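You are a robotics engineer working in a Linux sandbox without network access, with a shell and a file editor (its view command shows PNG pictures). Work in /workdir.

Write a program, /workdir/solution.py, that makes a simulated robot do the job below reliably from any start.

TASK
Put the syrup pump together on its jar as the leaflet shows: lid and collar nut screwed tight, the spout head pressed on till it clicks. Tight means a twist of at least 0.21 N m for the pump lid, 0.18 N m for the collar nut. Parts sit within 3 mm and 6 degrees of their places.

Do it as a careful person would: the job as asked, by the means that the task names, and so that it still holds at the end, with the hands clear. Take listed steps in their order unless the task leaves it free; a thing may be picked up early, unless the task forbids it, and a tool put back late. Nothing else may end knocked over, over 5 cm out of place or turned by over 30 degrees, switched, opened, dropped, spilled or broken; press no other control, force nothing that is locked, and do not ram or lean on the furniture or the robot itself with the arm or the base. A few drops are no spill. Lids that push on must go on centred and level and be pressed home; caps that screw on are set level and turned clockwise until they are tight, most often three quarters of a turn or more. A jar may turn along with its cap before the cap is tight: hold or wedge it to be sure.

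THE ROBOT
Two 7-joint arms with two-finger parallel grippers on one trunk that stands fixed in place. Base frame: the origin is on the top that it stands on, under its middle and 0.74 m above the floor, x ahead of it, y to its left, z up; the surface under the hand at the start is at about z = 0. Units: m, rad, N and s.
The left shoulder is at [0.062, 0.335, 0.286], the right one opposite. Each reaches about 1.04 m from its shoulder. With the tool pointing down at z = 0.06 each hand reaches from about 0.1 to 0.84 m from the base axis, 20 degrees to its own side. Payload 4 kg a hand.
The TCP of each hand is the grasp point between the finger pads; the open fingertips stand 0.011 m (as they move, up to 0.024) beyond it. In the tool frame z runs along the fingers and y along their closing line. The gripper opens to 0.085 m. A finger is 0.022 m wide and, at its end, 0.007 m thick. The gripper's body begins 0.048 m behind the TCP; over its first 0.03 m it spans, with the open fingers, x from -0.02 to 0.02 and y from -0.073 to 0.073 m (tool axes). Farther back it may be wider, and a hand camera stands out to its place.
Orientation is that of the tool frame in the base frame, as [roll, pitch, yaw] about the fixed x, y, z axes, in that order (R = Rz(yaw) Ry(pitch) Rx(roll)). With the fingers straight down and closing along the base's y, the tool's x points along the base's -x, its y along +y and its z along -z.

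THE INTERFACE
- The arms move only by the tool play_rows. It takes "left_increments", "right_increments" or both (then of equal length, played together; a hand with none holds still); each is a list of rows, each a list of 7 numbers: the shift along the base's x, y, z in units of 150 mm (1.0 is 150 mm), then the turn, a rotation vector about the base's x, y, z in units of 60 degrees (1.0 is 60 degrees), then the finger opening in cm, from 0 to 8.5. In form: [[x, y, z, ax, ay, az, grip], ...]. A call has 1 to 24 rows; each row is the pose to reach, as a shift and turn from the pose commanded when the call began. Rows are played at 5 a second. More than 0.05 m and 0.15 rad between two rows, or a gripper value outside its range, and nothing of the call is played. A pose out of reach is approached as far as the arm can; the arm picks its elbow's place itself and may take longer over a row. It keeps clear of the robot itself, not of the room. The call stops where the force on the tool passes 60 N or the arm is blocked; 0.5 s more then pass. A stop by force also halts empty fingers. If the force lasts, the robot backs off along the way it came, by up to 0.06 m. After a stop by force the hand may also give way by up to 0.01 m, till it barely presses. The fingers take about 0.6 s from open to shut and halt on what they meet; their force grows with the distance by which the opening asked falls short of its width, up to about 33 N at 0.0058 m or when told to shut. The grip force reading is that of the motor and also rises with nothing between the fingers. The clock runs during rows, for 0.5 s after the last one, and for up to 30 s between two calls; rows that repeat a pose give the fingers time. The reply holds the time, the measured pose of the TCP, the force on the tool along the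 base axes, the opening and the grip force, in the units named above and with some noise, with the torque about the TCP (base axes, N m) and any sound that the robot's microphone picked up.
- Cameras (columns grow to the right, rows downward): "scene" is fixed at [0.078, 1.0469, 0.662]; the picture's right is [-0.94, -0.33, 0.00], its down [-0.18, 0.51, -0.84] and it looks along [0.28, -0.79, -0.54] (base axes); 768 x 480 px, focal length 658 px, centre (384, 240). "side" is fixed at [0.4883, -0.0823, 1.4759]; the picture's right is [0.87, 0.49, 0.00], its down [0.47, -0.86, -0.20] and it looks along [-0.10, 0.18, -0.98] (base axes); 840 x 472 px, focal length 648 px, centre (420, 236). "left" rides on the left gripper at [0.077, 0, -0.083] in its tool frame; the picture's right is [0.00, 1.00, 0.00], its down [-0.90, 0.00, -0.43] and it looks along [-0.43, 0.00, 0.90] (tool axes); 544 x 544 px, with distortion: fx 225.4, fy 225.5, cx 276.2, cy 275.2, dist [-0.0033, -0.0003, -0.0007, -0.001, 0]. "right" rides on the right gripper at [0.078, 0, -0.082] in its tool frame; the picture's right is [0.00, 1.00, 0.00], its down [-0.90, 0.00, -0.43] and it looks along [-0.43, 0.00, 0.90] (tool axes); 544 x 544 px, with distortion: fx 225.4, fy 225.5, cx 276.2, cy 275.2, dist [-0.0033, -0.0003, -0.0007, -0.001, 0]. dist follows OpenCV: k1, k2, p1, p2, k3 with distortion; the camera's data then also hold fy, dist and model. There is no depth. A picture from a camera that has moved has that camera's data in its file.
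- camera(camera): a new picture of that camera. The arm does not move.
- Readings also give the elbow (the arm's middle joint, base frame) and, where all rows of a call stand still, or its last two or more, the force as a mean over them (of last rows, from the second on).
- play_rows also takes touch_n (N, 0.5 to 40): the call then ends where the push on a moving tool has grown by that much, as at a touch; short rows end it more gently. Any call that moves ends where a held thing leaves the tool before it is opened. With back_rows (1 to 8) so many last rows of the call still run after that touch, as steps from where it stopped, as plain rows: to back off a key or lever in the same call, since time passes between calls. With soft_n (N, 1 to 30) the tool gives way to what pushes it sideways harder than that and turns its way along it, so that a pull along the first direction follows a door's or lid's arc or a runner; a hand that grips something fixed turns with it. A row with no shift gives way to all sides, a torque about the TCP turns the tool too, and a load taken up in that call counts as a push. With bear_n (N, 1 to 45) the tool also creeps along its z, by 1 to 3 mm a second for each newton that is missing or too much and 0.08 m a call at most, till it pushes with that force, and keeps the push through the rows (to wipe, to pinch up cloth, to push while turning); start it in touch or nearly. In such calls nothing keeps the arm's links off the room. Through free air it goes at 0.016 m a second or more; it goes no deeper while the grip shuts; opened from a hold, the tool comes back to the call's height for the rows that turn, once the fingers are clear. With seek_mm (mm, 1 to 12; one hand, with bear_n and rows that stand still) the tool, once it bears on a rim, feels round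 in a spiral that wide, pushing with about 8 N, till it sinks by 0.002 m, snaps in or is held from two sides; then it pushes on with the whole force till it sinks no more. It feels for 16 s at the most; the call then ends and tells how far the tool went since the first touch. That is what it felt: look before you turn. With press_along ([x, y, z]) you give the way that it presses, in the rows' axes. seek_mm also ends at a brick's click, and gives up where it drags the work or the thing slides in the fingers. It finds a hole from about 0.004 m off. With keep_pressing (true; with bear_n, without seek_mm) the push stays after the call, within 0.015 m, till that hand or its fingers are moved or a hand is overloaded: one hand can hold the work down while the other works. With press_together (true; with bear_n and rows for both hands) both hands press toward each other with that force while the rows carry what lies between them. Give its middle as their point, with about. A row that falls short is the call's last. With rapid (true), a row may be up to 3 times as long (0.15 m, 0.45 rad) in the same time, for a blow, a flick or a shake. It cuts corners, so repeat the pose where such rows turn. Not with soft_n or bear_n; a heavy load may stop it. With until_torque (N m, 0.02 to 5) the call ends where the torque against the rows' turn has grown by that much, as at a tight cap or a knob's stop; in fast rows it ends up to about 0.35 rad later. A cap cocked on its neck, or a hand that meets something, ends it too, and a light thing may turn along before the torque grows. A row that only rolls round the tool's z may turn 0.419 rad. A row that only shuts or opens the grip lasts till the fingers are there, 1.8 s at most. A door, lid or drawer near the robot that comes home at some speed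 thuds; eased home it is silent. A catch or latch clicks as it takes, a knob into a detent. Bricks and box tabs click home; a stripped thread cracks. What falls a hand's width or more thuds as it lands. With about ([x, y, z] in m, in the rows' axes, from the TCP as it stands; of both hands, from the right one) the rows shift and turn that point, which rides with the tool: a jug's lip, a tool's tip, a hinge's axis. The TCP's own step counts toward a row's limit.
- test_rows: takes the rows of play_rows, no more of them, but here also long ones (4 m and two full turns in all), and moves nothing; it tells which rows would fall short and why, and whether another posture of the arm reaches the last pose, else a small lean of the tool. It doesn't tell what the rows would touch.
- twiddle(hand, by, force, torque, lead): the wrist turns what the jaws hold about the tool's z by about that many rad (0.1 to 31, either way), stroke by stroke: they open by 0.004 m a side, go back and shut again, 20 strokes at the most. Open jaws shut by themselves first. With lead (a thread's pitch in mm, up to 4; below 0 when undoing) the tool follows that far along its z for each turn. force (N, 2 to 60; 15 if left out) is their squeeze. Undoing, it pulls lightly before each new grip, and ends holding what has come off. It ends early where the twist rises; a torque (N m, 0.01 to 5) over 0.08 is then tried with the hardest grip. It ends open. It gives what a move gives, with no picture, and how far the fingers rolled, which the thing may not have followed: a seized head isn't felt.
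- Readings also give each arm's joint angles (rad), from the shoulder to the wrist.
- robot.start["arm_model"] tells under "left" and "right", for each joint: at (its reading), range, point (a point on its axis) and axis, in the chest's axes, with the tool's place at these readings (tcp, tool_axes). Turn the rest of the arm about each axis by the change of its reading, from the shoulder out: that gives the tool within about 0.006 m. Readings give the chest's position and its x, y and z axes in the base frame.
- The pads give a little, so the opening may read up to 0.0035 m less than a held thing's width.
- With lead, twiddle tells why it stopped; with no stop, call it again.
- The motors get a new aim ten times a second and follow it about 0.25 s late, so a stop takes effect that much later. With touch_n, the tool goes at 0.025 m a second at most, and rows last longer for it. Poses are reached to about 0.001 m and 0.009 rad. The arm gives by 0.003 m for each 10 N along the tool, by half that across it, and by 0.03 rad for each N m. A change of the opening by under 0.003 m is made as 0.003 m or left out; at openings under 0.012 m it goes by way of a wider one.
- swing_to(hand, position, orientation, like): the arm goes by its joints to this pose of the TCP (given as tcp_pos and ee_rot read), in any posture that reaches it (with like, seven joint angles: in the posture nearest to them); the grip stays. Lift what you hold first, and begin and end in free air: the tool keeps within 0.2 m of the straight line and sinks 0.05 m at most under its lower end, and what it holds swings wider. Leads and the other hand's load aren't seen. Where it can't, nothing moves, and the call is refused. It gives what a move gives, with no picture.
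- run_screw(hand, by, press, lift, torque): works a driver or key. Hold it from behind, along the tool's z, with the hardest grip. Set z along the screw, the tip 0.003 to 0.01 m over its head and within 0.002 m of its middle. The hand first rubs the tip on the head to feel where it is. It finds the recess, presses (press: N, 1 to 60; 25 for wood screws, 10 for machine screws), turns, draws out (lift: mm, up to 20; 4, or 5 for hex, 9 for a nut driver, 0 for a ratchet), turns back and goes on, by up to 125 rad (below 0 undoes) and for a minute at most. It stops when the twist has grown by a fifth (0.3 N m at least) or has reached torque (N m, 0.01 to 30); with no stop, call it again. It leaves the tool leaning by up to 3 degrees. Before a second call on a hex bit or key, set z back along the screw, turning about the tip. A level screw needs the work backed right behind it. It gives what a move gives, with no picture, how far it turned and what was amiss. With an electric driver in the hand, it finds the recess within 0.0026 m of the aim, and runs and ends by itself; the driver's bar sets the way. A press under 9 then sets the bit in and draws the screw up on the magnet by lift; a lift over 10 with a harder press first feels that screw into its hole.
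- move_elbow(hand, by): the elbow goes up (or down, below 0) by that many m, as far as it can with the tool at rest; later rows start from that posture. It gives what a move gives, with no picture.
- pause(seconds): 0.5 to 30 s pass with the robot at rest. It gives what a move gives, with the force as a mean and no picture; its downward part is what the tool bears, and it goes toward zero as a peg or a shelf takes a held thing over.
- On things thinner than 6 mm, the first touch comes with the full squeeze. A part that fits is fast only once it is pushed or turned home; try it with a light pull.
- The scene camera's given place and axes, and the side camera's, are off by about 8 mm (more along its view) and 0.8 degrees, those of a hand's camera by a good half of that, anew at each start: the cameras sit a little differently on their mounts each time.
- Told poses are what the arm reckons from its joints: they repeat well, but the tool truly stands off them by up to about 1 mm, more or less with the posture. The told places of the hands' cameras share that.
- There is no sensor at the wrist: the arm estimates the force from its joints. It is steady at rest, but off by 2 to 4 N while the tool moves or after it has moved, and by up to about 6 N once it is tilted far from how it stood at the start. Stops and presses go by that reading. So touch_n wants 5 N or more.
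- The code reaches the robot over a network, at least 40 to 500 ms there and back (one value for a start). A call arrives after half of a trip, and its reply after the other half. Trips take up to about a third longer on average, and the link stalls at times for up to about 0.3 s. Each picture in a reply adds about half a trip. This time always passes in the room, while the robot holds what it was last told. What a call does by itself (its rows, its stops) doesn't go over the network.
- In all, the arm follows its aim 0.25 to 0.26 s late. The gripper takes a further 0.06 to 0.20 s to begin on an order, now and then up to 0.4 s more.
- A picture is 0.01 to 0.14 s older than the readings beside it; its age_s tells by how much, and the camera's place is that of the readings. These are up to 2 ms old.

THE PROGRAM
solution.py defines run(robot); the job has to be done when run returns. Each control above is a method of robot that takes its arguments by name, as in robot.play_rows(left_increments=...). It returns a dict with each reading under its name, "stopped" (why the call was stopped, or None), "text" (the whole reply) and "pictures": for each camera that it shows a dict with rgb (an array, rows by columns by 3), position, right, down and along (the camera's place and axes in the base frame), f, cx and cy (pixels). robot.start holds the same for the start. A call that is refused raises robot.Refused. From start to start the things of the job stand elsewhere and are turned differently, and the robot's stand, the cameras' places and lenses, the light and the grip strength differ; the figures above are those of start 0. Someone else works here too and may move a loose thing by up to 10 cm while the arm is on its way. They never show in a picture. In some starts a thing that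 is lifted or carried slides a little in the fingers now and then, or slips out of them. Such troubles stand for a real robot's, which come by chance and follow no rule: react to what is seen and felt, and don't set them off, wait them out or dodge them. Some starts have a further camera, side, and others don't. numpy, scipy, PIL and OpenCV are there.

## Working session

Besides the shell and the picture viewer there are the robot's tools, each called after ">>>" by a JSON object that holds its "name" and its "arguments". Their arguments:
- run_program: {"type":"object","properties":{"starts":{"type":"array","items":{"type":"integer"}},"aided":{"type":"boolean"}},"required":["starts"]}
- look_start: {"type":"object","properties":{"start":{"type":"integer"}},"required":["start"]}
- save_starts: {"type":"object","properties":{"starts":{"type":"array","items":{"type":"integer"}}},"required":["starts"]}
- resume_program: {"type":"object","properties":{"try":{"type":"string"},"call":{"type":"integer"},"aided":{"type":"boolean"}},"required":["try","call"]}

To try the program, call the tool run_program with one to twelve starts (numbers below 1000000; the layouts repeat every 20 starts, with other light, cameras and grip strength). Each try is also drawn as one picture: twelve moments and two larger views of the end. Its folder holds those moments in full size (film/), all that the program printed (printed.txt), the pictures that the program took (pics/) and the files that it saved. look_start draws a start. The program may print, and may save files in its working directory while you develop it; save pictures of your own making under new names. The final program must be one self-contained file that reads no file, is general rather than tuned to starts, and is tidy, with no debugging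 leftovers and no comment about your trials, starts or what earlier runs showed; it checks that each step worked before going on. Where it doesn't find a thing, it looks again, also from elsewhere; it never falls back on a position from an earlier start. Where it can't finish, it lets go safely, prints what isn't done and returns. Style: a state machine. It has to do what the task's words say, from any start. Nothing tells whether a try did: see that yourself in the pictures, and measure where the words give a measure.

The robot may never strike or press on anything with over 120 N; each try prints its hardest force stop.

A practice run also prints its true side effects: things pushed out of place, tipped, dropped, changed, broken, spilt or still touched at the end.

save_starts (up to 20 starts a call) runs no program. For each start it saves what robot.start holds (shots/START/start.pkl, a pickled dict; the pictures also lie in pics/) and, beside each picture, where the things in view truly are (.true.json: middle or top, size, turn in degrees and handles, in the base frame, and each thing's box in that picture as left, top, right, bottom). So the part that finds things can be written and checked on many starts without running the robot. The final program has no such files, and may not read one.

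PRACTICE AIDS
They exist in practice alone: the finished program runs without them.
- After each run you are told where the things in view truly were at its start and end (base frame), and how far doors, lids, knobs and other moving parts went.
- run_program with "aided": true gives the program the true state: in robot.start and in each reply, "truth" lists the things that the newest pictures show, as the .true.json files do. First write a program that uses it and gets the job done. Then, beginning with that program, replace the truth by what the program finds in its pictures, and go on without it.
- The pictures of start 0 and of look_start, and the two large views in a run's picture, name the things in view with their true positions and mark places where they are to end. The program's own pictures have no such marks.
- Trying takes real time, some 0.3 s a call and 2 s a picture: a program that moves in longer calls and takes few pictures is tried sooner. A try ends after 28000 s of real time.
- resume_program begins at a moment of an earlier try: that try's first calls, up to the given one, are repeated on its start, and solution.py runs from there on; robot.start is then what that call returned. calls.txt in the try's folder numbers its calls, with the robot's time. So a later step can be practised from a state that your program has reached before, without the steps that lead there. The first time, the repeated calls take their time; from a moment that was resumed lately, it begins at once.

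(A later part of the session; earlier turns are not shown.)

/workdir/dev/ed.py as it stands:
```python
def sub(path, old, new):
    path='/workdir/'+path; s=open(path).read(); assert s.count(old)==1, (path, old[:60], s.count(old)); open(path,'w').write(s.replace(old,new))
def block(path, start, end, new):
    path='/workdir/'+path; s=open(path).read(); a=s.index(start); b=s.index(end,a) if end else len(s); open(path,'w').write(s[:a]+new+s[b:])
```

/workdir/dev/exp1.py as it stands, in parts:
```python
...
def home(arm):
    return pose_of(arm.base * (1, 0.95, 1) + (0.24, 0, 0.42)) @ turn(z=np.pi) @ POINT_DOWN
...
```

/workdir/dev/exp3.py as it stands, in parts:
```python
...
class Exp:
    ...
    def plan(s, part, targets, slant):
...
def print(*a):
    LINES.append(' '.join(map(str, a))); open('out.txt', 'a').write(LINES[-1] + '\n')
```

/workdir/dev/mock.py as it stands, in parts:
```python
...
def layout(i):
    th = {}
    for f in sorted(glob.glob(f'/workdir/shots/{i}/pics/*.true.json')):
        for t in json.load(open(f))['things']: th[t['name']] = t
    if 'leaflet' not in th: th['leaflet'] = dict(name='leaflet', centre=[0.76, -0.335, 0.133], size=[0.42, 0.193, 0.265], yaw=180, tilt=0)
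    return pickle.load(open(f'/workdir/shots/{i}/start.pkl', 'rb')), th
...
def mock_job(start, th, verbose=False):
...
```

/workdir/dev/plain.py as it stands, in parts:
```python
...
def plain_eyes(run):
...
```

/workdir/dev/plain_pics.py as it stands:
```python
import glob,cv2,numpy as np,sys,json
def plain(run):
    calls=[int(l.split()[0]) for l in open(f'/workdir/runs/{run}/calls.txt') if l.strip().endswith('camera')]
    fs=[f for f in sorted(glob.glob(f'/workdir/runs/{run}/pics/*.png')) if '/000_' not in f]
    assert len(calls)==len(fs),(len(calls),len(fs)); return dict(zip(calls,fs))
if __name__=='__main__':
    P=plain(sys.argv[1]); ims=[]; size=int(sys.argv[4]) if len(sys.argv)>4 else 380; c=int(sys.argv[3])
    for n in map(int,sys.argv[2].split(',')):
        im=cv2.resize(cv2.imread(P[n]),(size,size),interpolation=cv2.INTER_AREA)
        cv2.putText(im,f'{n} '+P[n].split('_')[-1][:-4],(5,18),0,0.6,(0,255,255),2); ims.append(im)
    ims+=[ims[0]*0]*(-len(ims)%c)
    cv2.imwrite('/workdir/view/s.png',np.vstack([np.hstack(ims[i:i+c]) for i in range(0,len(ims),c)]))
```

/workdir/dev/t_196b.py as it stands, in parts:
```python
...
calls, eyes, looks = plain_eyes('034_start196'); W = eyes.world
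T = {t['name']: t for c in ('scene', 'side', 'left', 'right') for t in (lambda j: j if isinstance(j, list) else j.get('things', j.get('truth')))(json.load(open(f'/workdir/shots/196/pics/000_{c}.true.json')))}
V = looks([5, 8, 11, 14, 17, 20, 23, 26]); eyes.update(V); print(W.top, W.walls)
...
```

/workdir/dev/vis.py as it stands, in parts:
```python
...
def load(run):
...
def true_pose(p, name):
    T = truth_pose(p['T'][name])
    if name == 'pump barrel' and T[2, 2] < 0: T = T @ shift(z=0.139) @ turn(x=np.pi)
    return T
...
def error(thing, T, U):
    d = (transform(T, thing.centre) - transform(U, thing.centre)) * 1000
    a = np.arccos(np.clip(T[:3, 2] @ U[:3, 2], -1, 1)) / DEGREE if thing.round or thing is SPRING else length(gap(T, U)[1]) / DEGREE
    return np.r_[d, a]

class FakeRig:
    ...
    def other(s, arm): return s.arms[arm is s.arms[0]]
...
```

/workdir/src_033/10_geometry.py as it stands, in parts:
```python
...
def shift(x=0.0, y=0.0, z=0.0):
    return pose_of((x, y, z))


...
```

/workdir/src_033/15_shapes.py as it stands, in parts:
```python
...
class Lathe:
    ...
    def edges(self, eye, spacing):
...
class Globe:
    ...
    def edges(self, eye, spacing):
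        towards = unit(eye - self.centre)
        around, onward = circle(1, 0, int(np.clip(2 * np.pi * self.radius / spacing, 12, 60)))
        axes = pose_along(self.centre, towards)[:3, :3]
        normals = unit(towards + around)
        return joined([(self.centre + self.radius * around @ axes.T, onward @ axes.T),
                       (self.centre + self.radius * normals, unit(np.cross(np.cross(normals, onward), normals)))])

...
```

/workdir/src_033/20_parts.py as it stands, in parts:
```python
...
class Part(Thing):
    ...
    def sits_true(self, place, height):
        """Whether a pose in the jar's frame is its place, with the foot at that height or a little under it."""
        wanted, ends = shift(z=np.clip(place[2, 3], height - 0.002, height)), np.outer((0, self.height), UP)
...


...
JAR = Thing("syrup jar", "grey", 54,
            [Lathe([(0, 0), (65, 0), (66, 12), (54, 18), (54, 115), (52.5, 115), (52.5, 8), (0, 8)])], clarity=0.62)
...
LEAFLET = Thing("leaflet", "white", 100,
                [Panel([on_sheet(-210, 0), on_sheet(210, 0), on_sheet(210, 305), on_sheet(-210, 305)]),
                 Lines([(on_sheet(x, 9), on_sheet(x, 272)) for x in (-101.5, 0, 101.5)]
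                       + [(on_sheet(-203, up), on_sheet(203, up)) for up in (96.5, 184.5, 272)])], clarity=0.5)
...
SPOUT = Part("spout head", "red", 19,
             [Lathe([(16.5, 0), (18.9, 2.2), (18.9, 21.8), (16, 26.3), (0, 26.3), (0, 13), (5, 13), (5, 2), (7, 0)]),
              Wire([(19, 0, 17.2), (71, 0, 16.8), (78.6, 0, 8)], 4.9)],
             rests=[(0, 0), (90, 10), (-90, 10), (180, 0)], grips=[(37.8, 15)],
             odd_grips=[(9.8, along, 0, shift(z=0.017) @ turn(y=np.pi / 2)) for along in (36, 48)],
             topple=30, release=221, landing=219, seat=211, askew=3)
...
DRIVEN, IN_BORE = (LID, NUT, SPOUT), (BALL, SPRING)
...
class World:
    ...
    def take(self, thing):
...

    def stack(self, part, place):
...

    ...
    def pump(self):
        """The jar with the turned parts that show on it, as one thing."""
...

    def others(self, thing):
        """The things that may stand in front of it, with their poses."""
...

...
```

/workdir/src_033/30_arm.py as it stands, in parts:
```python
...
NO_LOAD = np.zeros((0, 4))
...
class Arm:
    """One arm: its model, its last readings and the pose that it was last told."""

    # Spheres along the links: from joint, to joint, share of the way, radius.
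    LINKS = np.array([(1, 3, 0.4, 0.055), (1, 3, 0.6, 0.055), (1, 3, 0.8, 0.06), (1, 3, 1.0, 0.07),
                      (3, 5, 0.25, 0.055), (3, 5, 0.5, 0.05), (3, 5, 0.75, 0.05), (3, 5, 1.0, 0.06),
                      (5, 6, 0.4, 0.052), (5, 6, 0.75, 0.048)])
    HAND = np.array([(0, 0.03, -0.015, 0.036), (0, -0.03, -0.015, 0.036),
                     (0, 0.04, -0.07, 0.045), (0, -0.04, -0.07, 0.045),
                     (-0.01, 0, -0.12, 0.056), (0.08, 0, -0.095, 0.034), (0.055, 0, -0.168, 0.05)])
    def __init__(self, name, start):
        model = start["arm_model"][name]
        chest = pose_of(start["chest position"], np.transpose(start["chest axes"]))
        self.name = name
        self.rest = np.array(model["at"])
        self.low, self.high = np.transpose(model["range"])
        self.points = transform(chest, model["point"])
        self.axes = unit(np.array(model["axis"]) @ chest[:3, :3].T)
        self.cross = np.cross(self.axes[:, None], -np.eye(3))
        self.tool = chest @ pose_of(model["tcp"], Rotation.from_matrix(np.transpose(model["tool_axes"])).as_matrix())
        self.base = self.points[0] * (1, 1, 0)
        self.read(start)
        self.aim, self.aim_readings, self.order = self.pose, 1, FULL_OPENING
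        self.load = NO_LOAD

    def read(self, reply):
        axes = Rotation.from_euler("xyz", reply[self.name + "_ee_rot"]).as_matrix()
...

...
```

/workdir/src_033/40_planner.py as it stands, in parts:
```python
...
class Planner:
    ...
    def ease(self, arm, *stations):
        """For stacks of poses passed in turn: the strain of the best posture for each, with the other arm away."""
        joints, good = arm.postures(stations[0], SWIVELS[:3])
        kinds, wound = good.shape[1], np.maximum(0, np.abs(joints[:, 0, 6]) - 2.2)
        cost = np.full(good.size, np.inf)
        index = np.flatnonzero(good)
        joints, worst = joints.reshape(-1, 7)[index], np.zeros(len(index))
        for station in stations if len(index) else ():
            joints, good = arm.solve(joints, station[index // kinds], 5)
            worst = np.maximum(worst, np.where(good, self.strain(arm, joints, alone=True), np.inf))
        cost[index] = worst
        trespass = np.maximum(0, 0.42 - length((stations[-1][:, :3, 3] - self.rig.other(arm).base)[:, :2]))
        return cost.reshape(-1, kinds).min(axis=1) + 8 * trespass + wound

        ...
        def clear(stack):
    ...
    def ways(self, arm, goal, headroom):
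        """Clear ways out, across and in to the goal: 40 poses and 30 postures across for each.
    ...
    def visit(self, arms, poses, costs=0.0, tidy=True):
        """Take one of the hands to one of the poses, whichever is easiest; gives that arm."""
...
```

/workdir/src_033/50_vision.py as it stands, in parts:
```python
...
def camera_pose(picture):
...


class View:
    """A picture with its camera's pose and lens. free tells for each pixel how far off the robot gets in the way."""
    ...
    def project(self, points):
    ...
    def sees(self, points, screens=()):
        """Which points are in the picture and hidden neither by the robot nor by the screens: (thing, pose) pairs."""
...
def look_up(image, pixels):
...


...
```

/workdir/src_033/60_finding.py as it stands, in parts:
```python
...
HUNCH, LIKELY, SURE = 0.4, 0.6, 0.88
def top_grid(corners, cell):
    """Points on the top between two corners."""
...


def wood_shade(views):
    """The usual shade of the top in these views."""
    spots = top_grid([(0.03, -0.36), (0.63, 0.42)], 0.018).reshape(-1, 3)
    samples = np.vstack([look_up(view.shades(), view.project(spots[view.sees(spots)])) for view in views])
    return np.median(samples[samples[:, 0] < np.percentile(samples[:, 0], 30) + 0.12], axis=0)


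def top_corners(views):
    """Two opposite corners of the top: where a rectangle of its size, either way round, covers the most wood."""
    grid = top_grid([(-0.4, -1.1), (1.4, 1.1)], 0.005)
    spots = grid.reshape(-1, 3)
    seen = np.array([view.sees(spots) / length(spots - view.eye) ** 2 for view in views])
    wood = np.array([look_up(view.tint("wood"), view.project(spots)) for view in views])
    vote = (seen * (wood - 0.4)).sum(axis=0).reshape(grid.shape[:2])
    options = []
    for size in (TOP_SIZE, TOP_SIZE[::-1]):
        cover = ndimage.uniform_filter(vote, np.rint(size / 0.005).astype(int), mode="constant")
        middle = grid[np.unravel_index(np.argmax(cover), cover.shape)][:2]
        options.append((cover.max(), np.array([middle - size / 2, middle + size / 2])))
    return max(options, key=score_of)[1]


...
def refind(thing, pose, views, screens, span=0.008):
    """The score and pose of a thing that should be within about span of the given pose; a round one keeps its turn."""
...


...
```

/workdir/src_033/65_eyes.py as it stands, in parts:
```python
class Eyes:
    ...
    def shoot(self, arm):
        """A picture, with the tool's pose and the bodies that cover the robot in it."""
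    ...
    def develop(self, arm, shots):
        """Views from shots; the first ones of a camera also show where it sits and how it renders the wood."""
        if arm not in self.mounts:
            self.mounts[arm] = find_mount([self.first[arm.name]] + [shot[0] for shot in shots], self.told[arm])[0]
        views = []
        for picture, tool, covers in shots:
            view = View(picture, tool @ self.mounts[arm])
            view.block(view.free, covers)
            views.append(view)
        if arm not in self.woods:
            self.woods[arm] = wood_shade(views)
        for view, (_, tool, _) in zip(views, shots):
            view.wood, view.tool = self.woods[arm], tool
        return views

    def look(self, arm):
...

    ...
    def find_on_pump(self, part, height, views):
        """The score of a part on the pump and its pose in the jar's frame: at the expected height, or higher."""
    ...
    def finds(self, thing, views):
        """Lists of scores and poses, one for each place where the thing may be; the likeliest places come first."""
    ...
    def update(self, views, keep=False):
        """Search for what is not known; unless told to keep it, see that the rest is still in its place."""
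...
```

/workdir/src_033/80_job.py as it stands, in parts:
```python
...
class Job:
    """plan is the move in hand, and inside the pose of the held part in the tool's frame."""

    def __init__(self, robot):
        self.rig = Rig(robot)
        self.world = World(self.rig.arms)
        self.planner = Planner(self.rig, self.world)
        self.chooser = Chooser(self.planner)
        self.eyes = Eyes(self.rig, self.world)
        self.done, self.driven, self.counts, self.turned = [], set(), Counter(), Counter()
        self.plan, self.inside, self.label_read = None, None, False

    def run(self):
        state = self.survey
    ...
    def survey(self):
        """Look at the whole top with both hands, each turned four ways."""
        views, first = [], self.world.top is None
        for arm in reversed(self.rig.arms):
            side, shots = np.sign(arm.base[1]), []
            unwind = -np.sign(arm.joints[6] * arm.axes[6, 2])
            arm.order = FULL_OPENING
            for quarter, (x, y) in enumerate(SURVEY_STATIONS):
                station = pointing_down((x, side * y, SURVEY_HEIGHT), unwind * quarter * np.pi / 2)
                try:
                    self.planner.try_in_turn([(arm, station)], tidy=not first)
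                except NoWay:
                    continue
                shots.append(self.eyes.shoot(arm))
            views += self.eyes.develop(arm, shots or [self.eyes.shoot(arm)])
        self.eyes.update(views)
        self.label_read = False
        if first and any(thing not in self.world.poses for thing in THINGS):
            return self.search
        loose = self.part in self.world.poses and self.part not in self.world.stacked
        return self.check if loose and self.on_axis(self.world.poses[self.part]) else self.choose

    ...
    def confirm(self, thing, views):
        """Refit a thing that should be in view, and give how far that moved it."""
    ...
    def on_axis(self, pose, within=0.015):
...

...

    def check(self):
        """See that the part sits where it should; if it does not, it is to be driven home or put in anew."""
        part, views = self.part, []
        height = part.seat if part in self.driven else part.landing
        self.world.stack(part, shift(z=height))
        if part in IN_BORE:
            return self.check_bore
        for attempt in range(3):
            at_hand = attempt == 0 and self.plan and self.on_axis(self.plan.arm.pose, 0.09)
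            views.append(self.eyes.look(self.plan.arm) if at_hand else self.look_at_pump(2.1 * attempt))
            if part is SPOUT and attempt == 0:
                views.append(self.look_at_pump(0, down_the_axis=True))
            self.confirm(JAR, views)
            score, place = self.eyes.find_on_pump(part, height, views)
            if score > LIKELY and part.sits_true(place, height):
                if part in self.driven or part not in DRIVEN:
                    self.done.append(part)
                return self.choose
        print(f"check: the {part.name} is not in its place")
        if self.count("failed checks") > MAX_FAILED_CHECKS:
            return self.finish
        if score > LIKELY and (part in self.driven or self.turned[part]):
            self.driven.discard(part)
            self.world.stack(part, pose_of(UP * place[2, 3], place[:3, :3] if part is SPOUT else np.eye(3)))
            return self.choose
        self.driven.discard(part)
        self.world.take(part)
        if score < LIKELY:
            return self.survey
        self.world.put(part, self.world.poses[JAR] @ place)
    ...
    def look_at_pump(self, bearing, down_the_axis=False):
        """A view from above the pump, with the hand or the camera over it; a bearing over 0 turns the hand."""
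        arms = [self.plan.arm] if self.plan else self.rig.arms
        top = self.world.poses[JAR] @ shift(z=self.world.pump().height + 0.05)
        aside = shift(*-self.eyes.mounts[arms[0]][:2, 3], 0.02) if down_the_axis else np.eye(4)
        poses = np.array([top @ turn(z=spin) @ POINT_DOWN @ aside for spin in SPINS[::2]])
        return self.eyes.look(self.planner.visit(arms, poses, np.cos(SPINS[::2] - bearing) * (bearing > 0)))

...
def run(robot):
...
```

```bash
cd /workdir && export OMP_NUM_THREADS=1 && python3 - <<'E'
exec(open('dev/ed.py').read())
block('src/60_finding.py', 'def wood_shade(views):', 'def top_corners(views):', '''def top_samples(views, image_of):
    """The pixels that show the middle of the top, taken from an image of each view."""
    spots = top_grid([(0.03, -0.36), (0.63, 0.42)], 0.018).reshape(-1, 3)
    return np.vstack([look_up(image_of(view), view.project(spots[view.sees(spots)])) for view in views])


def wood_shade(views):
    """The usual shade of the top in these views."""
    samples = top_samples(views, View.shades)
    return np.median(samples[samples[:, 0] < np.percentile(samples[:, 0], 30) + 0.12], axis=0)


def glare_in(views):
    """The share of the top that is burnt out in these views, beyond what glints and white things make up."""
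    return max(0.0, np.mean(np.median(top_samples(views, lambda view: view.tones), axis=1) > 245) - 0.1)


''')
sub('src/65_eyes.py', '''            self.woods[arm] = wood_shade(views)
''', '''            self.woods[arm], arm.glare = wood_shade(views), glare_in(views)
''')
sub('src/30_arm.py', '''    """One arm: its model, its last readings and the pose that it was last told."""''',
    '''    """One arm: its model, its last readings, the pose that it was last told, and how dazzled its camera is."""''')
sub('src/30_arm.py', "        self.load = NO_LOAD\n\n    def read", "        self.load, self.glare = NO_LOAD, 0.0\n\n    def read")
sub('src/40_planner.py', '''        """For stacks of poses passed in turn: the strain of the best posture for each, with the other arm away."""''',
    '''        """For stacks of poses passed in turn: the strain of the best posture for each, with the other arm away.

        An arm with a dazzled camera is worse off everywhere.
        """''')
sub('src/40_planner.py', "+ 8 * trespass + wound", "+ 8 * trespass + wound + 8 * arm.glare")

sub('src/80_job.py', '''    """plan is the move in hand, and inside the pose of the held part in the tool's frame."""''',
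 '''    """plan is the move in hand, and inside the pose of the held part in the tool's frame.

    watcher is the arm whose camera checks the pump, and doubts counts each arm's checks since one was passed.
    """''')
sub('src/80_job.py', '''        self.plan, self.inside, self.label_read = None, None, False
''', '''        self.plan, self.inside, self.label_read = None, None, False
        self.watcher, self.doubts = None, Counter()
''')
block('src/80_job.py', '    def check(self):', '        print(f"check: the {part.name} is not in its place")', '''    def check(self):
        """See that the part sits where it should; if it does not, it is to be driven home or put in anew.

        The hand at work looks, unless its camera is dazzled or the last check was its own and failed.
        """
        part, views, worker = self.part, [], self.plan and self.plan.arm
        self.watcher = min(self.rig.arms, key=lambda arm: self.doubts[arm] + 8 * arm.glare - 0.5 * (arm is worker))
        self.doubts[self.watcher] += 1
        height = part.seat if part in self.driven else part.landing
        self.world.stack(part, shift(z=height))
        if part in IN_BORE:
            return self.check_bore
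        for attempt in range(3):
            at_hand = attempt == 0 and self.on_axis(self.watcher.pose, 0.09) and self.watcher is worker
            views.append(self.eyes.look(worker) if at_hand else self.look_at_pump(2.1 * attempt))
            if part is SPOUT and attempt == 0:
                views.append(self.look_at_pump(0, down_the_axis=True))
            self.confirm(JAR, views)
            score, place = self.eyes.find_on_pump(part, height, views)
            if score > LIKELY and part.sits_true(place, height):
                return self.passed
''')
sub('src/80_job.py', '''                self.done.append(part)
                return self.choose
        print(f"check: the {part.name} is not in the barrel")
        self.world.take(part)
        return self.survey
''', '''                return self.passed
        print(f"check: the {part.name} is not in the barrel")
        self.world.take(part)
        return self.survey

    def passed(self):
        """The part is done, unless it is still to be driven home."""
        self.doubts.clear()
        if self.part in self.driven or self.part not in DRIVEN:
            self.done.append(self.part)
        return self.choose
''')
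sub('src/80_job.py', '''        arms = [self.plan.arm] if self.plan else self.rig.arms
        top = self.world.poses[JAR] @ shift(z=self.world.pump().height + 0.05)
        aside = shift(*-self.eyes.mounts[arms[0]][:2, 3], 0.02) if down_the_axis else np.eye(4)
''', '''        top = self.world.poses[JAR] @ shift(z=self.world.pump().height + 0.05)
        aside = shift(*-self.eyes.mounts[self.watcher][:2, 3], 0.02) if down_the_axis else np.eye(4)
''')
sub('src/80_job.py', "self.eyes.look(self.planner.visit(arms, poses, np.cos(", "self.eyes.look(self.planner.visit([self.watcher], poses, np.cos(")
E
awk 'length>120' src/*.py
cat > dev/t_glare.py <<'E'
exec(open('/workdir/dev/vis.py').read()); exec(open('/workdir/dev/plain.py').read())
out = []
for d in sorted(glob.glob('/workdir/runs/03[0134]_*') + glob.glob('/workdir/runs/027_*')):
    for cam in ('left', 'right'):
        fs = [f for f in sorted(glob.glob(f'{d}/pics/*_{cam}.png')) if '/000_' not in f][:4]
        V = [View(p, camera_pose(p)) for p in map(plain_pic, fs)]
        out.append((round(float(np.mean(np.median(top_samples(V, lambda v: v.tones), axis=1) > 245)), 3), d[-3:], cam))
print(sorted(out)[::-1][:12])
calls, eyes, looks = plain_eyes('034_start196'); W = eyes.world
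eyes.update(looks([5, 8, 11, 14, 17, 20, 23, 26])); print([a.glare for a in eyes.rig.arms], LEAFLET in W.poses)
eyes.update(looks([32, 36, 40, 44, 47]), keep=True); print('after search', W.poses.get(LEAFLET))
E
python3 dev/t_glare.py; sed -n 60,140p dev/mock.py; cat dev/t_carry.py
```

```text
[(0.664, '196', 'left'), (0.041, '168', 'left'), (0.04, '191', 'left'), (0.029, '176', 'left'), (0.017, '155', 'right'), (0.016, '204', 'left'), (0.013, '186', 'left'), (0.012, '195', 'left'), (0.012, '151', 'left'), (0.011, '170', 'left'), (0.011, '158', 'left'), (0.01, '174', 'left')]
[np.float64(0.595989922317867), 0.0] False
after search None
                    if abs(rest[2, 2] - T[2, 2]) > 0.02: W.poses[part] = part.resting(turn(z=yaw_of(T @ inverse(rest))) @ rest, transform(T, part.centre) * (1, 1, 0))
                s.held = None
            s.w[n] = w
    def play_rows(s, **kw):
        text = ''; stopped = None
        for n, a in s.arms.items():
            rows = kw.get(n + '_increments')
            if rows is None: continue
            T0 = s.T[n]; m = len(rows); assert 1 <= m <= 24
            for r in np.array(rows):
                T = moved(T0, r[:3] * 0.15, r[3:6] * np.pi / 3); d, w = gap(s.T[n], T)
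                roll = length(d) < 0.002 and length(np.cross(w, T[:3, 2])) < 0.01
                if length(d) > 0.05 or length(w) > (0.419 if roll else 0.15): raise s.Refused(f'row too long {length(d)} {length(w)}')
                q, ok = a.solve(s.q[n][None], T[None], 6)
                if a.slack(q)[0] < -0.2 or length(gap(a.forward(q)[0][0], T)[0]) > 0.002 or (q[0] < a.low).any() or (q[0] > a.high).any(): text = 'out of reach'; break
                if s.held and s.held[0] == n:
                    part = s.held[1]; P = T @ s.held[2]
                    if 'until_torque' in kw:
                        s.turned[part] += -w[2]
                        if s.turned[part] > part.thread: s.turned[part] += w[2]; stopped = 'the torque grew by the amount asked'; break
                    elif 'touch_n' in kw:
                        on = length(P[:2, 3] - s.world.poses[JAR][:2, 3]) < 0.004
                        low = P[2, 3] - part.landing if on else transform(P, part.corners)[:, 2].min()
                        if low < -0.0005:
                            T = shift(z=-low) @ T; stopped = 'touch'; P = T @ s.held[2]
                    if part not in s.world.stacked: s.world.poses[part] = P
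                if s.held and s.held[0] == n and s.tag.startswith(('align', 'set_down')): s.carry.append(transform(T @ s.held[2], s.held[1].corners)[:, 2].min())
                s.q[n], s.T[n] = q[0], T; s.fingers(n, r[6] / 100); s.watch(n)
                if stopped: break
            if kw.get('bear_n', 0) > 30: text = 'heard: snap'
        s.clock += 0.2 * m + 0.8
        return s.reply(text, stopped)
    def swing_to(s, hand, position, orientation, like):
        s.clock += 3 + 3 * np.abs(s.q[hand] - like).max(); s.q[hand] = np.array(like); s.swings += 1; s.loaded_swings += bool(s.held)
        s.T[hand] = pose_of(position, Rotation.from_euler('xyz', orientation).as_matrix()); return s.reply()
    def move_elbow(s, hand, by):
        q, g = s.arms[hand].postures(s.T[hand][None]); s.q[hand] = min(q[g], key=lambda v: np.abs(v - s.q[hand])[4:].max()); s.clock += 3; s.elbows += 1; return s.reply()
    def camera(s, camera): r = s.reply(); r['pictures'] = {camera: s.start['pictures'][camera]}; return r
    def pause(s, **kw): return s.reply()
class Dummy: pass
def mock_job(start, th, verbose=False):
    m = Mock(start, th); job = Job(m); m.job = job; E = job.eyes; W = job.world
    E.mounts = dict(E.told)
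    def look(arm):
        job.rig.picture(arm); v = Dummy(); v.free = None; v.block = lambda *a: None; v.tool = arm.pose; v.eye = transform(arm.pose, E.told[arm][:3, 3]); return v
    E.look = look; E.shoot = look; E.develop = lambda arm, shots: shots
    E.refind = lambda thing, views, *a, **k: (1.0, m.world.poses[thing].copy())
    def update(views, keep=False):
        W.top = m.world.top
        for t, T in m.world.poses.items():
            if t not in W.stacked and not (m.held and m.held[1] is t): W.put(t, T.copy())
        W.place_wall()
    E.update = update; E.is_there = lambda *a: True; E.lies_otherwise = lambda *a: False
    E.find_on_pump = lambda part, height, views: (1.0, inverse(W.poses[JAR]) @ m.world.poses[part]) if part in m.world.stacked else (0, np.eye(4))
    G = globals(); G['fit_held'] = lambda part, view, inside: m.held[2]
    G['label_bearing'] = lambda views: yaw_of(m.world.poses[JAR]) - np.pi / 2 if len(views) > 1 else None
    G['bore_contrast'] = lambda view, jar: 0 if SPRING in m.world.stacked else 1.5 * (BALL in m.world.stacked)
    m.trace = []
    def wrapped(name, f):
        def g():
            m.tag = f'{name} {job.part.name}'; t0 = time.process_time()
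            try: return f()
            finally:
                p = job.plan; m.trace.append((name, time.process_time() - t0))
                if verbose: print(f'{m.clock:6.0f} cpu {time.process_time() - t0:4.1f} {m.tag:28}', f'{p.arm.name} {p.part.name} cost {p.cost:.2f} tilt {180 - lean_of(p.hold.pose) / DEGREE:.0f} to lean {-1 if p.target is None else lean_of(p.target) / DEGREE:.0f} w {p.hold.width:.4f} final {p.final}' if p and name == 'choose' else '')
        g.__name__ = name; return g
    for name in Job.STATES: setattr(job, name, wrapped(name, getattr(job, name)))
    return m, job
Job.STATES = 'survey search read_label choose approach grip lift set_down align insert press release screw check check_bore recover finish'.split()
exec(open('/workdir/dev/vis.py').read()); exec(open('/workdir/dev/mock.py').read())
for a in sys.argv[1:]:
    m,job=mock_job(*(layout(int(a)) if a.isdigit() else layout_of_run(a))); t0=time.time()
    P=job.planner; travel=P.travel; out=[]
    def tr(arm,goal,*a_,**k):
        n=len(m.carry); sw=m.loaded_swings; loaded=len(arm.load); q0=arm.joints.copy(); T0=arm.aim
        why=''
        if loaded:
            then=(a_[0] if a_ else k.get('then',()))
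            onward = [pose for start, end in zip([goal, *then], then) for pose in between(start, end, 3)]
            po,go=arm.postures(np.array([goal,*then][-1:]),SWIVELS); bear=1+P.strain(arm,po[go]).min(initial=np.inf)
            for paths,_ in P.low_ways(arm,goal):
                track,good=P.follow(arm,arm.joints[None],np.array([[*paths[0],*onward]]))
                why+=f' [{"ok" if good[0] else "no"} s{P.strain(arm,track[:,-1])[0]:.1f} c{P.arm_clearance(arm,track[0]).min():.3f}]'
            why=f'bear {bear:.1f} q {q0.round(1)}'+why
        travel(arm,goal,*a_,**k)
        if loaded:
            c=np.array(m.carry[n:] or [0]); out.append((m.tag,job.plan.part.name,len(c),c.max(),c.mean(),m.loaded_swings-sw,length(gap(T0,goal)[0]),length(gap(T0,goal)[1]),q0[6],arm.joints[6],why))
    P.travel=tr
    job.run()
    c=np.array(m.carry)
    print(a,f'clock {m.clock:.0f} cpu {time.time()-t0:.0f} rows {len(c)} mean {c.mean():.3f} sum {c.sum():.1f} over .26: {(c>.26).sum()} lsw {m.loaded_swings}',m.worst,m.worst_arm,flush=True)
    for o in out:
        if o[3]>0.28 or o[5] or o[2]>26 or o[0].startswith('set') and o[3]>0.12: print('     %s (%s) rows %d max %.2f mean %.2f swing %d dist %.2f rot %.2f q7 %.1f -> %.1f'%o[:-1],o[-1]*int(o[3]>0.27 or o[5]),flush=True)
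```

```bash
cd /workdir && export OMP_NUM_THREADS=1 && cat > dev/t_196c.py <<'E'
exec(open('/workdir/dev/vis.py').read()); exec(open('/workdir/dev/plain.py').read())
calls, eyes, looks = plain_eyes('034_start196'); W = eyes.world
V = looks([5, 8, 11, 14, 17, 20, 23, 26]); eyes.update(V)
T = {t['name']: t for c in ('scene', 'side', 'left', 'right') for t in (lambda j: j if isinstance(j, list) else j.get('things', j.get('truth')))(json.load(open(f'/workdir/shots/196/pics/000_{c}.true.json')))}
U = true_pose(dict(T=T), 'leaflet'); ims = []
for c, v in zip([5, 8, 11, 14, 17, 20, 23, 26], V):
    print(c, len(v.edges(LEAFLET.shapes, U, W.others(LEAFLET))[0]), '%.2f' % refind(LEAFLET, U, [v], W.others(LEAFLET))[0])
for name, S in (('right', V[:4]), ('left', V[4:]), ('all', V)):
    print(name, 'at truth %.2f' % refind(LEAFLET, U, S, W.others(LEAFLET))[0], 'found', [(round(float(s), 2), error(LEAFLET, p, U)) for L in eyes.finds(LEAFLET, S) for s, p in L])
E
python3 dev/t_196c.py
```

```text
5 112 0.68
8 0 0.00
11 21 0.51
14 77 0.62
17 249 0.53
20 243 0.39
23 179 0.47
26 182 0.42
right at truth 0.82 found [(0.82, array([ 1.53,  3.77, -1.49,  0.33])), (0.37, array([ 50.57, -70.26,  -1.5 ,  23.72])), (0.75, array([-2.57, 69.59, -1.5 ,  0.36])), (0.44, array([-51.62,  72.84,  -1.5 , 149.58])), (0.41, array([ 41.9 , -31.41,  -1.51,  16.68])), (0.32, array([-641.19, -510.12,   -1.53,    3.92])), (0.32, array([  80.97, -312.37,   -1.5 ,  175.79])), (0.39, array([42.78, 72.35, -1.5 , 17.3 ]))]
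left at truth 0.52 found [(0.36, array([-373.33, -520.4 ,   -1.51,   38.23])), (0.31, array([-677.04,  -97.  ,   -1.49,  154.81])), (0.32, array([-224.42, -501.74,   -1.49,  167.04])), (0.36, array([-373.33, -520.4 ,   -1.51,   38.23])), (0.36, array([-449.07, -672.42,   -1.5 ,   23.24])), (0.36, array([-375.33, -536.78,   -1.5 ,   40.51])), (0.32, array([-547.48, -158.3 ,   -1.5 ,   17.  ])), (0.34, array([-694.68,    2.9 ,   -1.5 ,  175.56])), (0.52, array([ 0.56, -3.04, -1.58,  0.5 ]))]
all at truth 0.52 found [(0.34, array([-674.28,  -91.78,   -1.5 ,  152.71])), (0.54, array([  2.75, -36.25,  -1.55,   0.5 ])), (0.32, array([-566.36, -100.08,   -1.5 ,   14.13])), (0.34, array([-694.71,    2.93,   -1.5 ,  175.58])), (0.54, array([  2.9 , -37.99,  -1.56,   0.5 ])), (0.33, array([ 49.5 ,  78.34,  -1.51, 105.72])), (0.57, array([ 0.61, -2.79, -1.56,  0.51])), (0.34, array([ 110.8 , -181.34,   -1.5 ,  103.16]))]
```

```bash
cd /workdir && export OMP_NUM_THREADS=1 && python3 - <<'E'
exec(open('dev/ed.py').read())
sub('src/80_job.py', '''        """Look at the whole top with both hands, each turned four ways."""
        views, first = [], self.world.top is None
''', '''        """Look at the whole top with both hands, each turned four ways.

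        What a dazzled camera keeps from being found is sought again in the other one's views alone.
        """
        views, first = {}, self.world.top is None
''')
sub('src/80_job.py', '''            views += self.eyes.develop(arm, shots or [self.eyes.shoot(arm)])
        self.eyes.update(views)
''', '''            views[arm] = self.eyes.develop(arm, shots or [self.eyes.shoot(arm)])
        self.eyes.update(list(chain(*views.values())))
        for arm in self.rig.arms:
            if arm.glare:
                self.eyes.update(views[self.rig.other(arm)], keep=True)
''')
E
cat > dev/t_dazzle.py <<'E'
exec(open('/workdir/dev/vis.py').read()); exec(open('/workdir/dev/mock.py').read())
mode = sys.argv[1]
for a in sys.argv[2:]:
    m, job = mock_job(*layout(int(a))); t0 = time.time(); plans = []
    if mode in ('left', 'right'): job.rig.arms[mode == 'right'].glare = 0.55
    grip = job.grip
    def g(): p = job.plan; plans.append(f"{p.part.name.split()[-1][:3]}{'' if p.final else '*'}:{p.arm.name[0]}"); return grip()
    g.__name__ = 'grip'; job.grip = g
    if mode == 'swap':
        check = job.check
        def c(): job.doubts.clear(); job.doubts[job.plan.arm] = 1; return check()
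        c.__name__ = 'check'; job.check = c
    job.run(); c_ = np.array(m.carry)
    print(mode, a, f'clock {m.clock:.0f} high {(c_ > .26).sum()} lsw {m.loaded_swings}', m.worst[0], m.worst_arm, ' '.join(plans), flush=True)
E
(timeout 560 python3 dev/t_dazzle.py left $(seq 0 11) > /tmp/m0.txt 2>&1 & timeout 560 python3 dev/t_dazzle.py right $(seq 0 11) > /tmp/m1.txt 2>&1; wait); grep -v "^the pump is put" /tmp/m0.txt /tmp/m1.txt -h | cut -c1-220
```

```text
left 0 clock 565 high 0 lsw 0 0.0005 (0.0122, 'approach valve ball') lid*:r lid:r lid:r bar:r bal:r spr:r plu:r bus:r nut:r nut:r rin:r hea:r
left 1 clock 533 high 0 lsw 0 0.0005 (-0.0328, 'survey pump lid') lid:r lid:r bar:r bal:r spr:r plu:r bus:r nut:r nut:r rin:r hea*:r hea:r
left 2 clock 514 high 4 lsw 0 0.0005 (-0.0193, 'survey pump lid') lid:r lid:r bar:r bal:r spr:r plu:r bus:r nut:r nut:r rin:r hea:r
left 3 clock 542 high 0 lsw 0 0.0005 (0.0166, 'survey pump lid') lid:r lid:r bar*:r bar:r bal:r spr:r plu:r bus:r nut:r nut:r rin:r hea*:r hea:r
left 4 clock 520 high 0 lsw 0 0.0005 (0.0431, 'align collar nut') lid:r lid:r bar*:r bar:r bal:r spr:r plu:r bus:r nut:r nut:r rin:r hea:r
left 5 clock 513 high 0 lsw 0 0.0005 (0.0179, 'read_label spout head') lid:r lid:r bar:r bal:r spr:r plu:r bus:r nut:r nut:r rin:r hea:l
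left 6 clock 517 high 0 lsw 0 0.0005 (0.0278, 'check pump barrel') lid:r lid:r bar:r bal:r spr:r plu:r bus:r nut:r nut:r rin:r hea:r
left 7 clock 508 high 0 lsw 0 0.0005 (0.0151, 'read_label spout head') lid:r lid:r bar*:r bar:r bal:r spr:r plu:r bus:r nut:r nut:r rin:r hea:r
left 8 clock 527 high 8 lsw 0 0.0005 (0.0226, 'approach collar nut') lid:r lid:r bar:r bal:r spr:r plu:r bus:r nut:r nut:r rin:r hea:r
left 9 clock 506 high 0 lsw 0 0.0005 (0.0541, 'approach pump barrel') lid:r lid:r bar:r bal:r spr:r plu:r bus:r nut:r nut:r rin:r hea:r
left 10 clock 552 high 0 lsw 0 0.0005 (0.0272, 'approach spout head') lid:r lid:r bar*:r bar:r bal:r spr:r plu:r bus:r nut:r nut:r rin:r hea*:r hea:r
left 11 clock 518 high 0 lsw 0 0.0005 (0.017, 'approach spout head') lid:r lid:r bar:r bal:r spr:r plu:r bus:r nut:r nut:r rin:r hea:r
right 0 clock 531 high 0 lsw 0 0.0006 (0.0626, 'set_down pump barrel') lid:l lid:l bar*:l bar:l bal:l spr:l plu:l bus:l nut:l nut:l rin:l hea:l
right 1 clock 507 high 0 lsw 0 0.0005 (-0.0328, 'survey pump lid') lid:l lid:l bar:l bal:l spr:l plu:l bus:l nut:l nut:l rin:l hea*:l hea:l
right 2 clock 502 high 0 lsw 0 0.0005 (-0.0193, 'survey pump lid') lid:l lid:l bar:l bal:l spr:l plu:l bus:l nut:l nut:l rin:l hea:l
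right 3 clock 569 high 0 lsw 0 0.0005 (0.013, 'approach pump plunger') lid:l lid:l bar*:l bar:l bal:l spr:l plu:l bus:l nut:l nut:l rin:l hea*:l hea:l
right 4 clock 549 high 0 lsw 0 0.0005 (0.0229, 'approach valve ball') lid:l lid:l bar*:l bar:l bal:l spr:l plu:l bus:l nut:l nut:l rin:l hea:l
right 5 clock 544 high 0 lsw 0 0.0005 (0.0191, 'align pump barrel') lid:l lid:l bar*:l bar:l bal:l spr:l plu:l bus:l nut:l nut:l rin:l hea:l
right 6 clock 500 high 0 lsw 0 0.0005 (0.0329, 'approach guide bush') lid:l lid:l bar:l bal:l spr:l plu:l bus:l nut:l nut:l rin:l hea:l
right 7 clock 522 high 0 lsw 0 0.0005 (0.0646, 'grip valve ball') lid:l lid:l bar*:l bar:l bal:l spr:l plu:l bus:l nut:l nut:l rin:l hea:l
right 8 clock 504 high 0 lsw 0 0.0005 (0.0613, 'align portion ring') lid:l lid:l bar*:l bar:l bal:l spr:l plu:l bus:l nut:l nut:l rin:l hea:l
right 9 clock 490 high 0 lsw 0 0.0005 (0.015, 'align pump barrel') lid:l lid:l bar:l bal:l spr:l plu:l bus:l nut:l nut:l rin:l hea:l
right 10 clock 641 high 14 lsw 3 0.0005 (0.0616, 'approach guide bush') lid:l lid:l bar*:l bar:l bal:l spr:l plu:l bus:l nut:l nut:l rin:l hea:l
right 11 clock 537 high 0 lsw 0 0.0005 (0.0317, 'approach pump barrel') lid:l lid:l bar*:l bar:l bal:l spr:l plu:l bus:l nut:l nut:l rin:l hea*:l hea:l
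```

```bash
cd /workdir && export OMP_NUM_THREADS=1 && (timeout 570 python3 dev/t_dazzle.py left $(seq 12 19) > /tmp/m0.txt 2>&1 & timeout 570 python3 dev/t_dazzle.py right $(seq 12 19) > /tmp/m1.txt 2>&1; wait); grep -v "^the pump is put" /tmp/m0.txt /tmp/m1.txt -h | cut -c1-220
```

```text
left 12 clock 499 high 0 lsw 0 0.0005 (0.0076, 'survey pump lid') lid:r lid:r bar:r bal:r spr:r plu:r bus:r nut:r nut:r rin:r hea:r
left 13 clock 490 high 0 lsw 0 0.0005 (-0.0073, 'survey pump lid') lid:r lid:r bar:r bal:r spr:r plu:r bus:r nut:r nut:r rin:r hea:r
left 14 clock 491 high 0 lsw 0 0.0005 (0.0342, 'align collar nut') lid:r lid:r bar:r bal:r spr:r plu:r bus:r nut:r nut:r rin:r hea:r
left 15 clock 519 high 7 lsw 0 0.0005 (0.0153, 'approach spout head') lid:r lid:r bar*:r bar:r bal:r spr:r plu:r bus:r nut:r nut:r rin:r hea:r
left 16 clock 515 high 8 lsw 0 0.0005 (0.0239, 'align spout head') lid:r lid:r bar:r bal:r spr:r plu:r bus:r nut:r nut:r rin:r hea:r
left 17 clock 520 high 6 lsw 0 0.0005 (0.0245, 'lift spout head') lid:r lid:r bar:r bal:r spr:r plu:r bus:r nut:r nut:r rin:r hea*:r hea:r
left 18 clock 586 high 14 lsw 0 0.0005 (0.0232, 'approach spout head') lid:r lid:r bar*:r bar:r bal:r spr:r plu:r bus*:r bus:l nut:r nut:r rin:r hea:r
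left 19 clock 506 high 9 lsw 0 0.0011 (0.024, 'approach spout head') lid:r lid:r bar:r bal:r spr:r plu:r bus:r nut:r nut:r rin:r hea:r
right 12 clock 498 high 0 lsw 0 0.0005 (0.0076, 'survey pump lid') lid:l lid:l bar:l bal:l spr:l plu:l bus:l nut:l nut:l rin:l hea:l
right 13 clock 519 high 0 lsw 0 0.0005 (-0.0073, 'survey pump lid') lid:l lid:l bar:l bal:l spr:l plu:l bus:l nut:l nut:l rin:l hea:l
right 14 clock 489 high 0 lsw 0 0.0006 (0.0616, 'grip portion ring') lid:l lid:l bar:l bal:l spr:l plu:l bus:l nut:l nut:l rin:l hea:l
right 15 clock 538 high 10 lsw 0 0.0003 (0.0432, 'approach pump barrel') lid:l lid:l bar*:l bar:l bal:l spr:l plu:l bus:l nut:l nut:l rin:l hea*:l hea:l
right 16 clock 508 high 3 lsw 0 0.001 (0.0418, 'approach pump spring') lid:l lid:l bar:l bal:l spr:l plu:l bus:l nut:l nut:l rin:l hea*:l hea:l
right 17 clock 521 high 0 lsw 0 0.0005 (0.0616, 'approach valve ball') lid:l lid:l bar:l bal:l spr:l plu:l bus:l nut:l nut:l rin:l hea*:l hea:l
right 18 clock 531 high 0 lsw 0 0.0005 (0.0567, 'grip spout head') lid:l lid:l bar:l bal:l spr:l plu:l bus:l nut:l nut:l rin:l hea*:l hea:l
right 19 clock 513 high 8 lsw 0 0.001 (0.0237, 'approach spout head') lid:l lid:l bar:l bal:l spr:l plu:l bus:l nut:l nut:l rin:l hea:r
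```

```bash
cd /workdir && export OMP_NUM_THREADS=1 && (timeout 570 python3 dev/t_dazzle.py swap $(seq 0 9) > /tmp/m0.txt 2>&1 & timeout 570 python3 dev/t_dazzle.py swap $(seq 10 19) > /tmp/m1.txt 2>&1; wait); grep -v "^the pump is put" /tmp/m0.txt /tmp/m1.txt -h | cut -c1-220
```

```text
swap 0 clock 582 high 0 lsw 0 0.0006 (0.0624, 'screw collar nut') lid:l lid:l bar:r bal:l spr:l plu:r bus:l nut:l nut:l rin:l hea:l
swap 1 clock 593 high 0 lsw 0 0.0005 (-0.0328, 'survey pump lid') lid:l lid:l bar:r bal:l spr:l plu:r bus:r nut:r nut:l rin:l hea*:r hea:l
swap 2 clock 581 high 4 lsw 0 0.0005 (-0.0193, 'survey pump lid') lid:r lid:l bar:l bal:r spr:r plu:r bus:r nut:l nut:l rin:r hea:l
swap 3 clock 626 high 0 lsw 0 0.0005 (0.015, 'approach guide bush') lid:r lid:r bar*:r bar:l bal:l spr:r plu:r bus:r nut:l nut:r rin:l hea*:l hea:l
swap 4 clock 599 high 0 lsw 0 0.0005 (0.0226, 'approach spout head') lid:l lid:r bar*:r bar:r bal:r spr:r plu:r bus:r nut:l nut:r rin:r hea:l
swap 5 clock 616 high 0 lsw 0 0.0006 (0.0232, 'approach pump barrel') lid:l lid:l bar:r bal:l spr:l plu:l bus:l nut:l nut:l rin:l hea:l
swap 6 clock 599 high 0 lsw 0 0.0005 (0.0615, 'check pump barrel') lid:l lid:l bar:l bal:r spr:r plu:r bus:r nut:l nut:l rin:r hea:l
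swap 7 clock 679 high 8 lsw 1 0.0005 (0.05, 'align collar nut') lid:l lid:l bar*:r bar:l bal:l spr:l plu:l bus:l nut:l nut:l rin:l hea:l
swap 8 clock 570 high 0 lsw 0 0.0005 (0.0616, 'screw pump lid') lid:l lid:l bar:r bal:r spr:l plu:r bus:r nut:l nut:l rin:r hea:l
swap 9 clock 567 high 0 lsw 1 0.0005 (0.0369, 'align pump barrel') lid:l lid:l bar:l bal:l spr:r plu:r bus:r nut:r nut:l rin:r hea:l
swap 10 clock 656 high 4 lsw 0 0.0005 (0.0555, 'approach valve ball') lid:l lid:l bar*:r bar:l bal:l spr:l plu:l bus:l nut:l nut:l rin:l hea:l
swap 11 clock 586 high 0 lsw 0 0.0006 (0.0223, 'approach spout head') lid:l lid:l bar:r bal:r spr:l plu:r bus:l nut:l nut:l rin:r hea:r
swap 12 clock 574 high 0 lsw 0 0.0005 (0.0076, 'survey pump lid') lid:r lid:r bar:l bal:r spr:l plu:r bus:r nut:r nut:r rin:l hea:l
swap 13 clock 591 high 0 lsw 0 0.0005 (-0.0073, 'survey pump lid') lid:r lid:l bar:r bal:r spr:l plu:r bus:r nut:r nut:l rin:l hea:l
swap 14 clock 584 high 0 lsw 0 0.0005 (0.052, 'approach pump barrel') lid:l lid:l bar:l bal:l spr:l plu:l bus:r nut:l nut:l rin:l hea:l
swap 15 clock 640 high 10 lsw 0 0.0002 (0.0612, 'grip collar nut') lid:l lid:l bar*:r bar:l bal:l spr:l plu:l bus:l nut:l nut:l rin:l hea*:l hea:l
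swap 16 clock 577 high 10 lsw 0 0.0005 (0.0204, 'approach spout head') lid:l lid:l bar:r bal:r spr:r plu:r bus:l nut:r nut:l rin:r hea:r
swap 17 clock 615 high 0 lsw 0 0.0005 (0.0625, 'insert pump barrel') lid:l lid:l bar:l bal:l spr:l plu:r bus:r nut:l nut:l rin:r hea*:l hea:l
check: none of the wanted poses can be reached
check: none of the wanted poses can be reached
check: none of the wanted poses can be reached
check: none of the wanted poses can be reached
check: none of the wanted poses can be reached
check: none of the wanted poses can be reached
check: none of the wanted poses can be reached
check: none of the wanted poses can be reached
check: none of the wanted poses can be reached
not done: spout head
swap 18 clock 1167 high 0 lsw 0 0.0005 (0.0144, 'align guide bush') lid:l lid:l bar:l bal:l spr:l plu:l bus:l nut:l nut:l rin:l hea*:l hea:l
swap 19 clock 594 high 7 lsw 0 0.001 (0.023, 'approach spout head') lid:l lid:l bar:l bal:l spr:l plu:r bus:r nut:l nut:l rin:l hea:r
```

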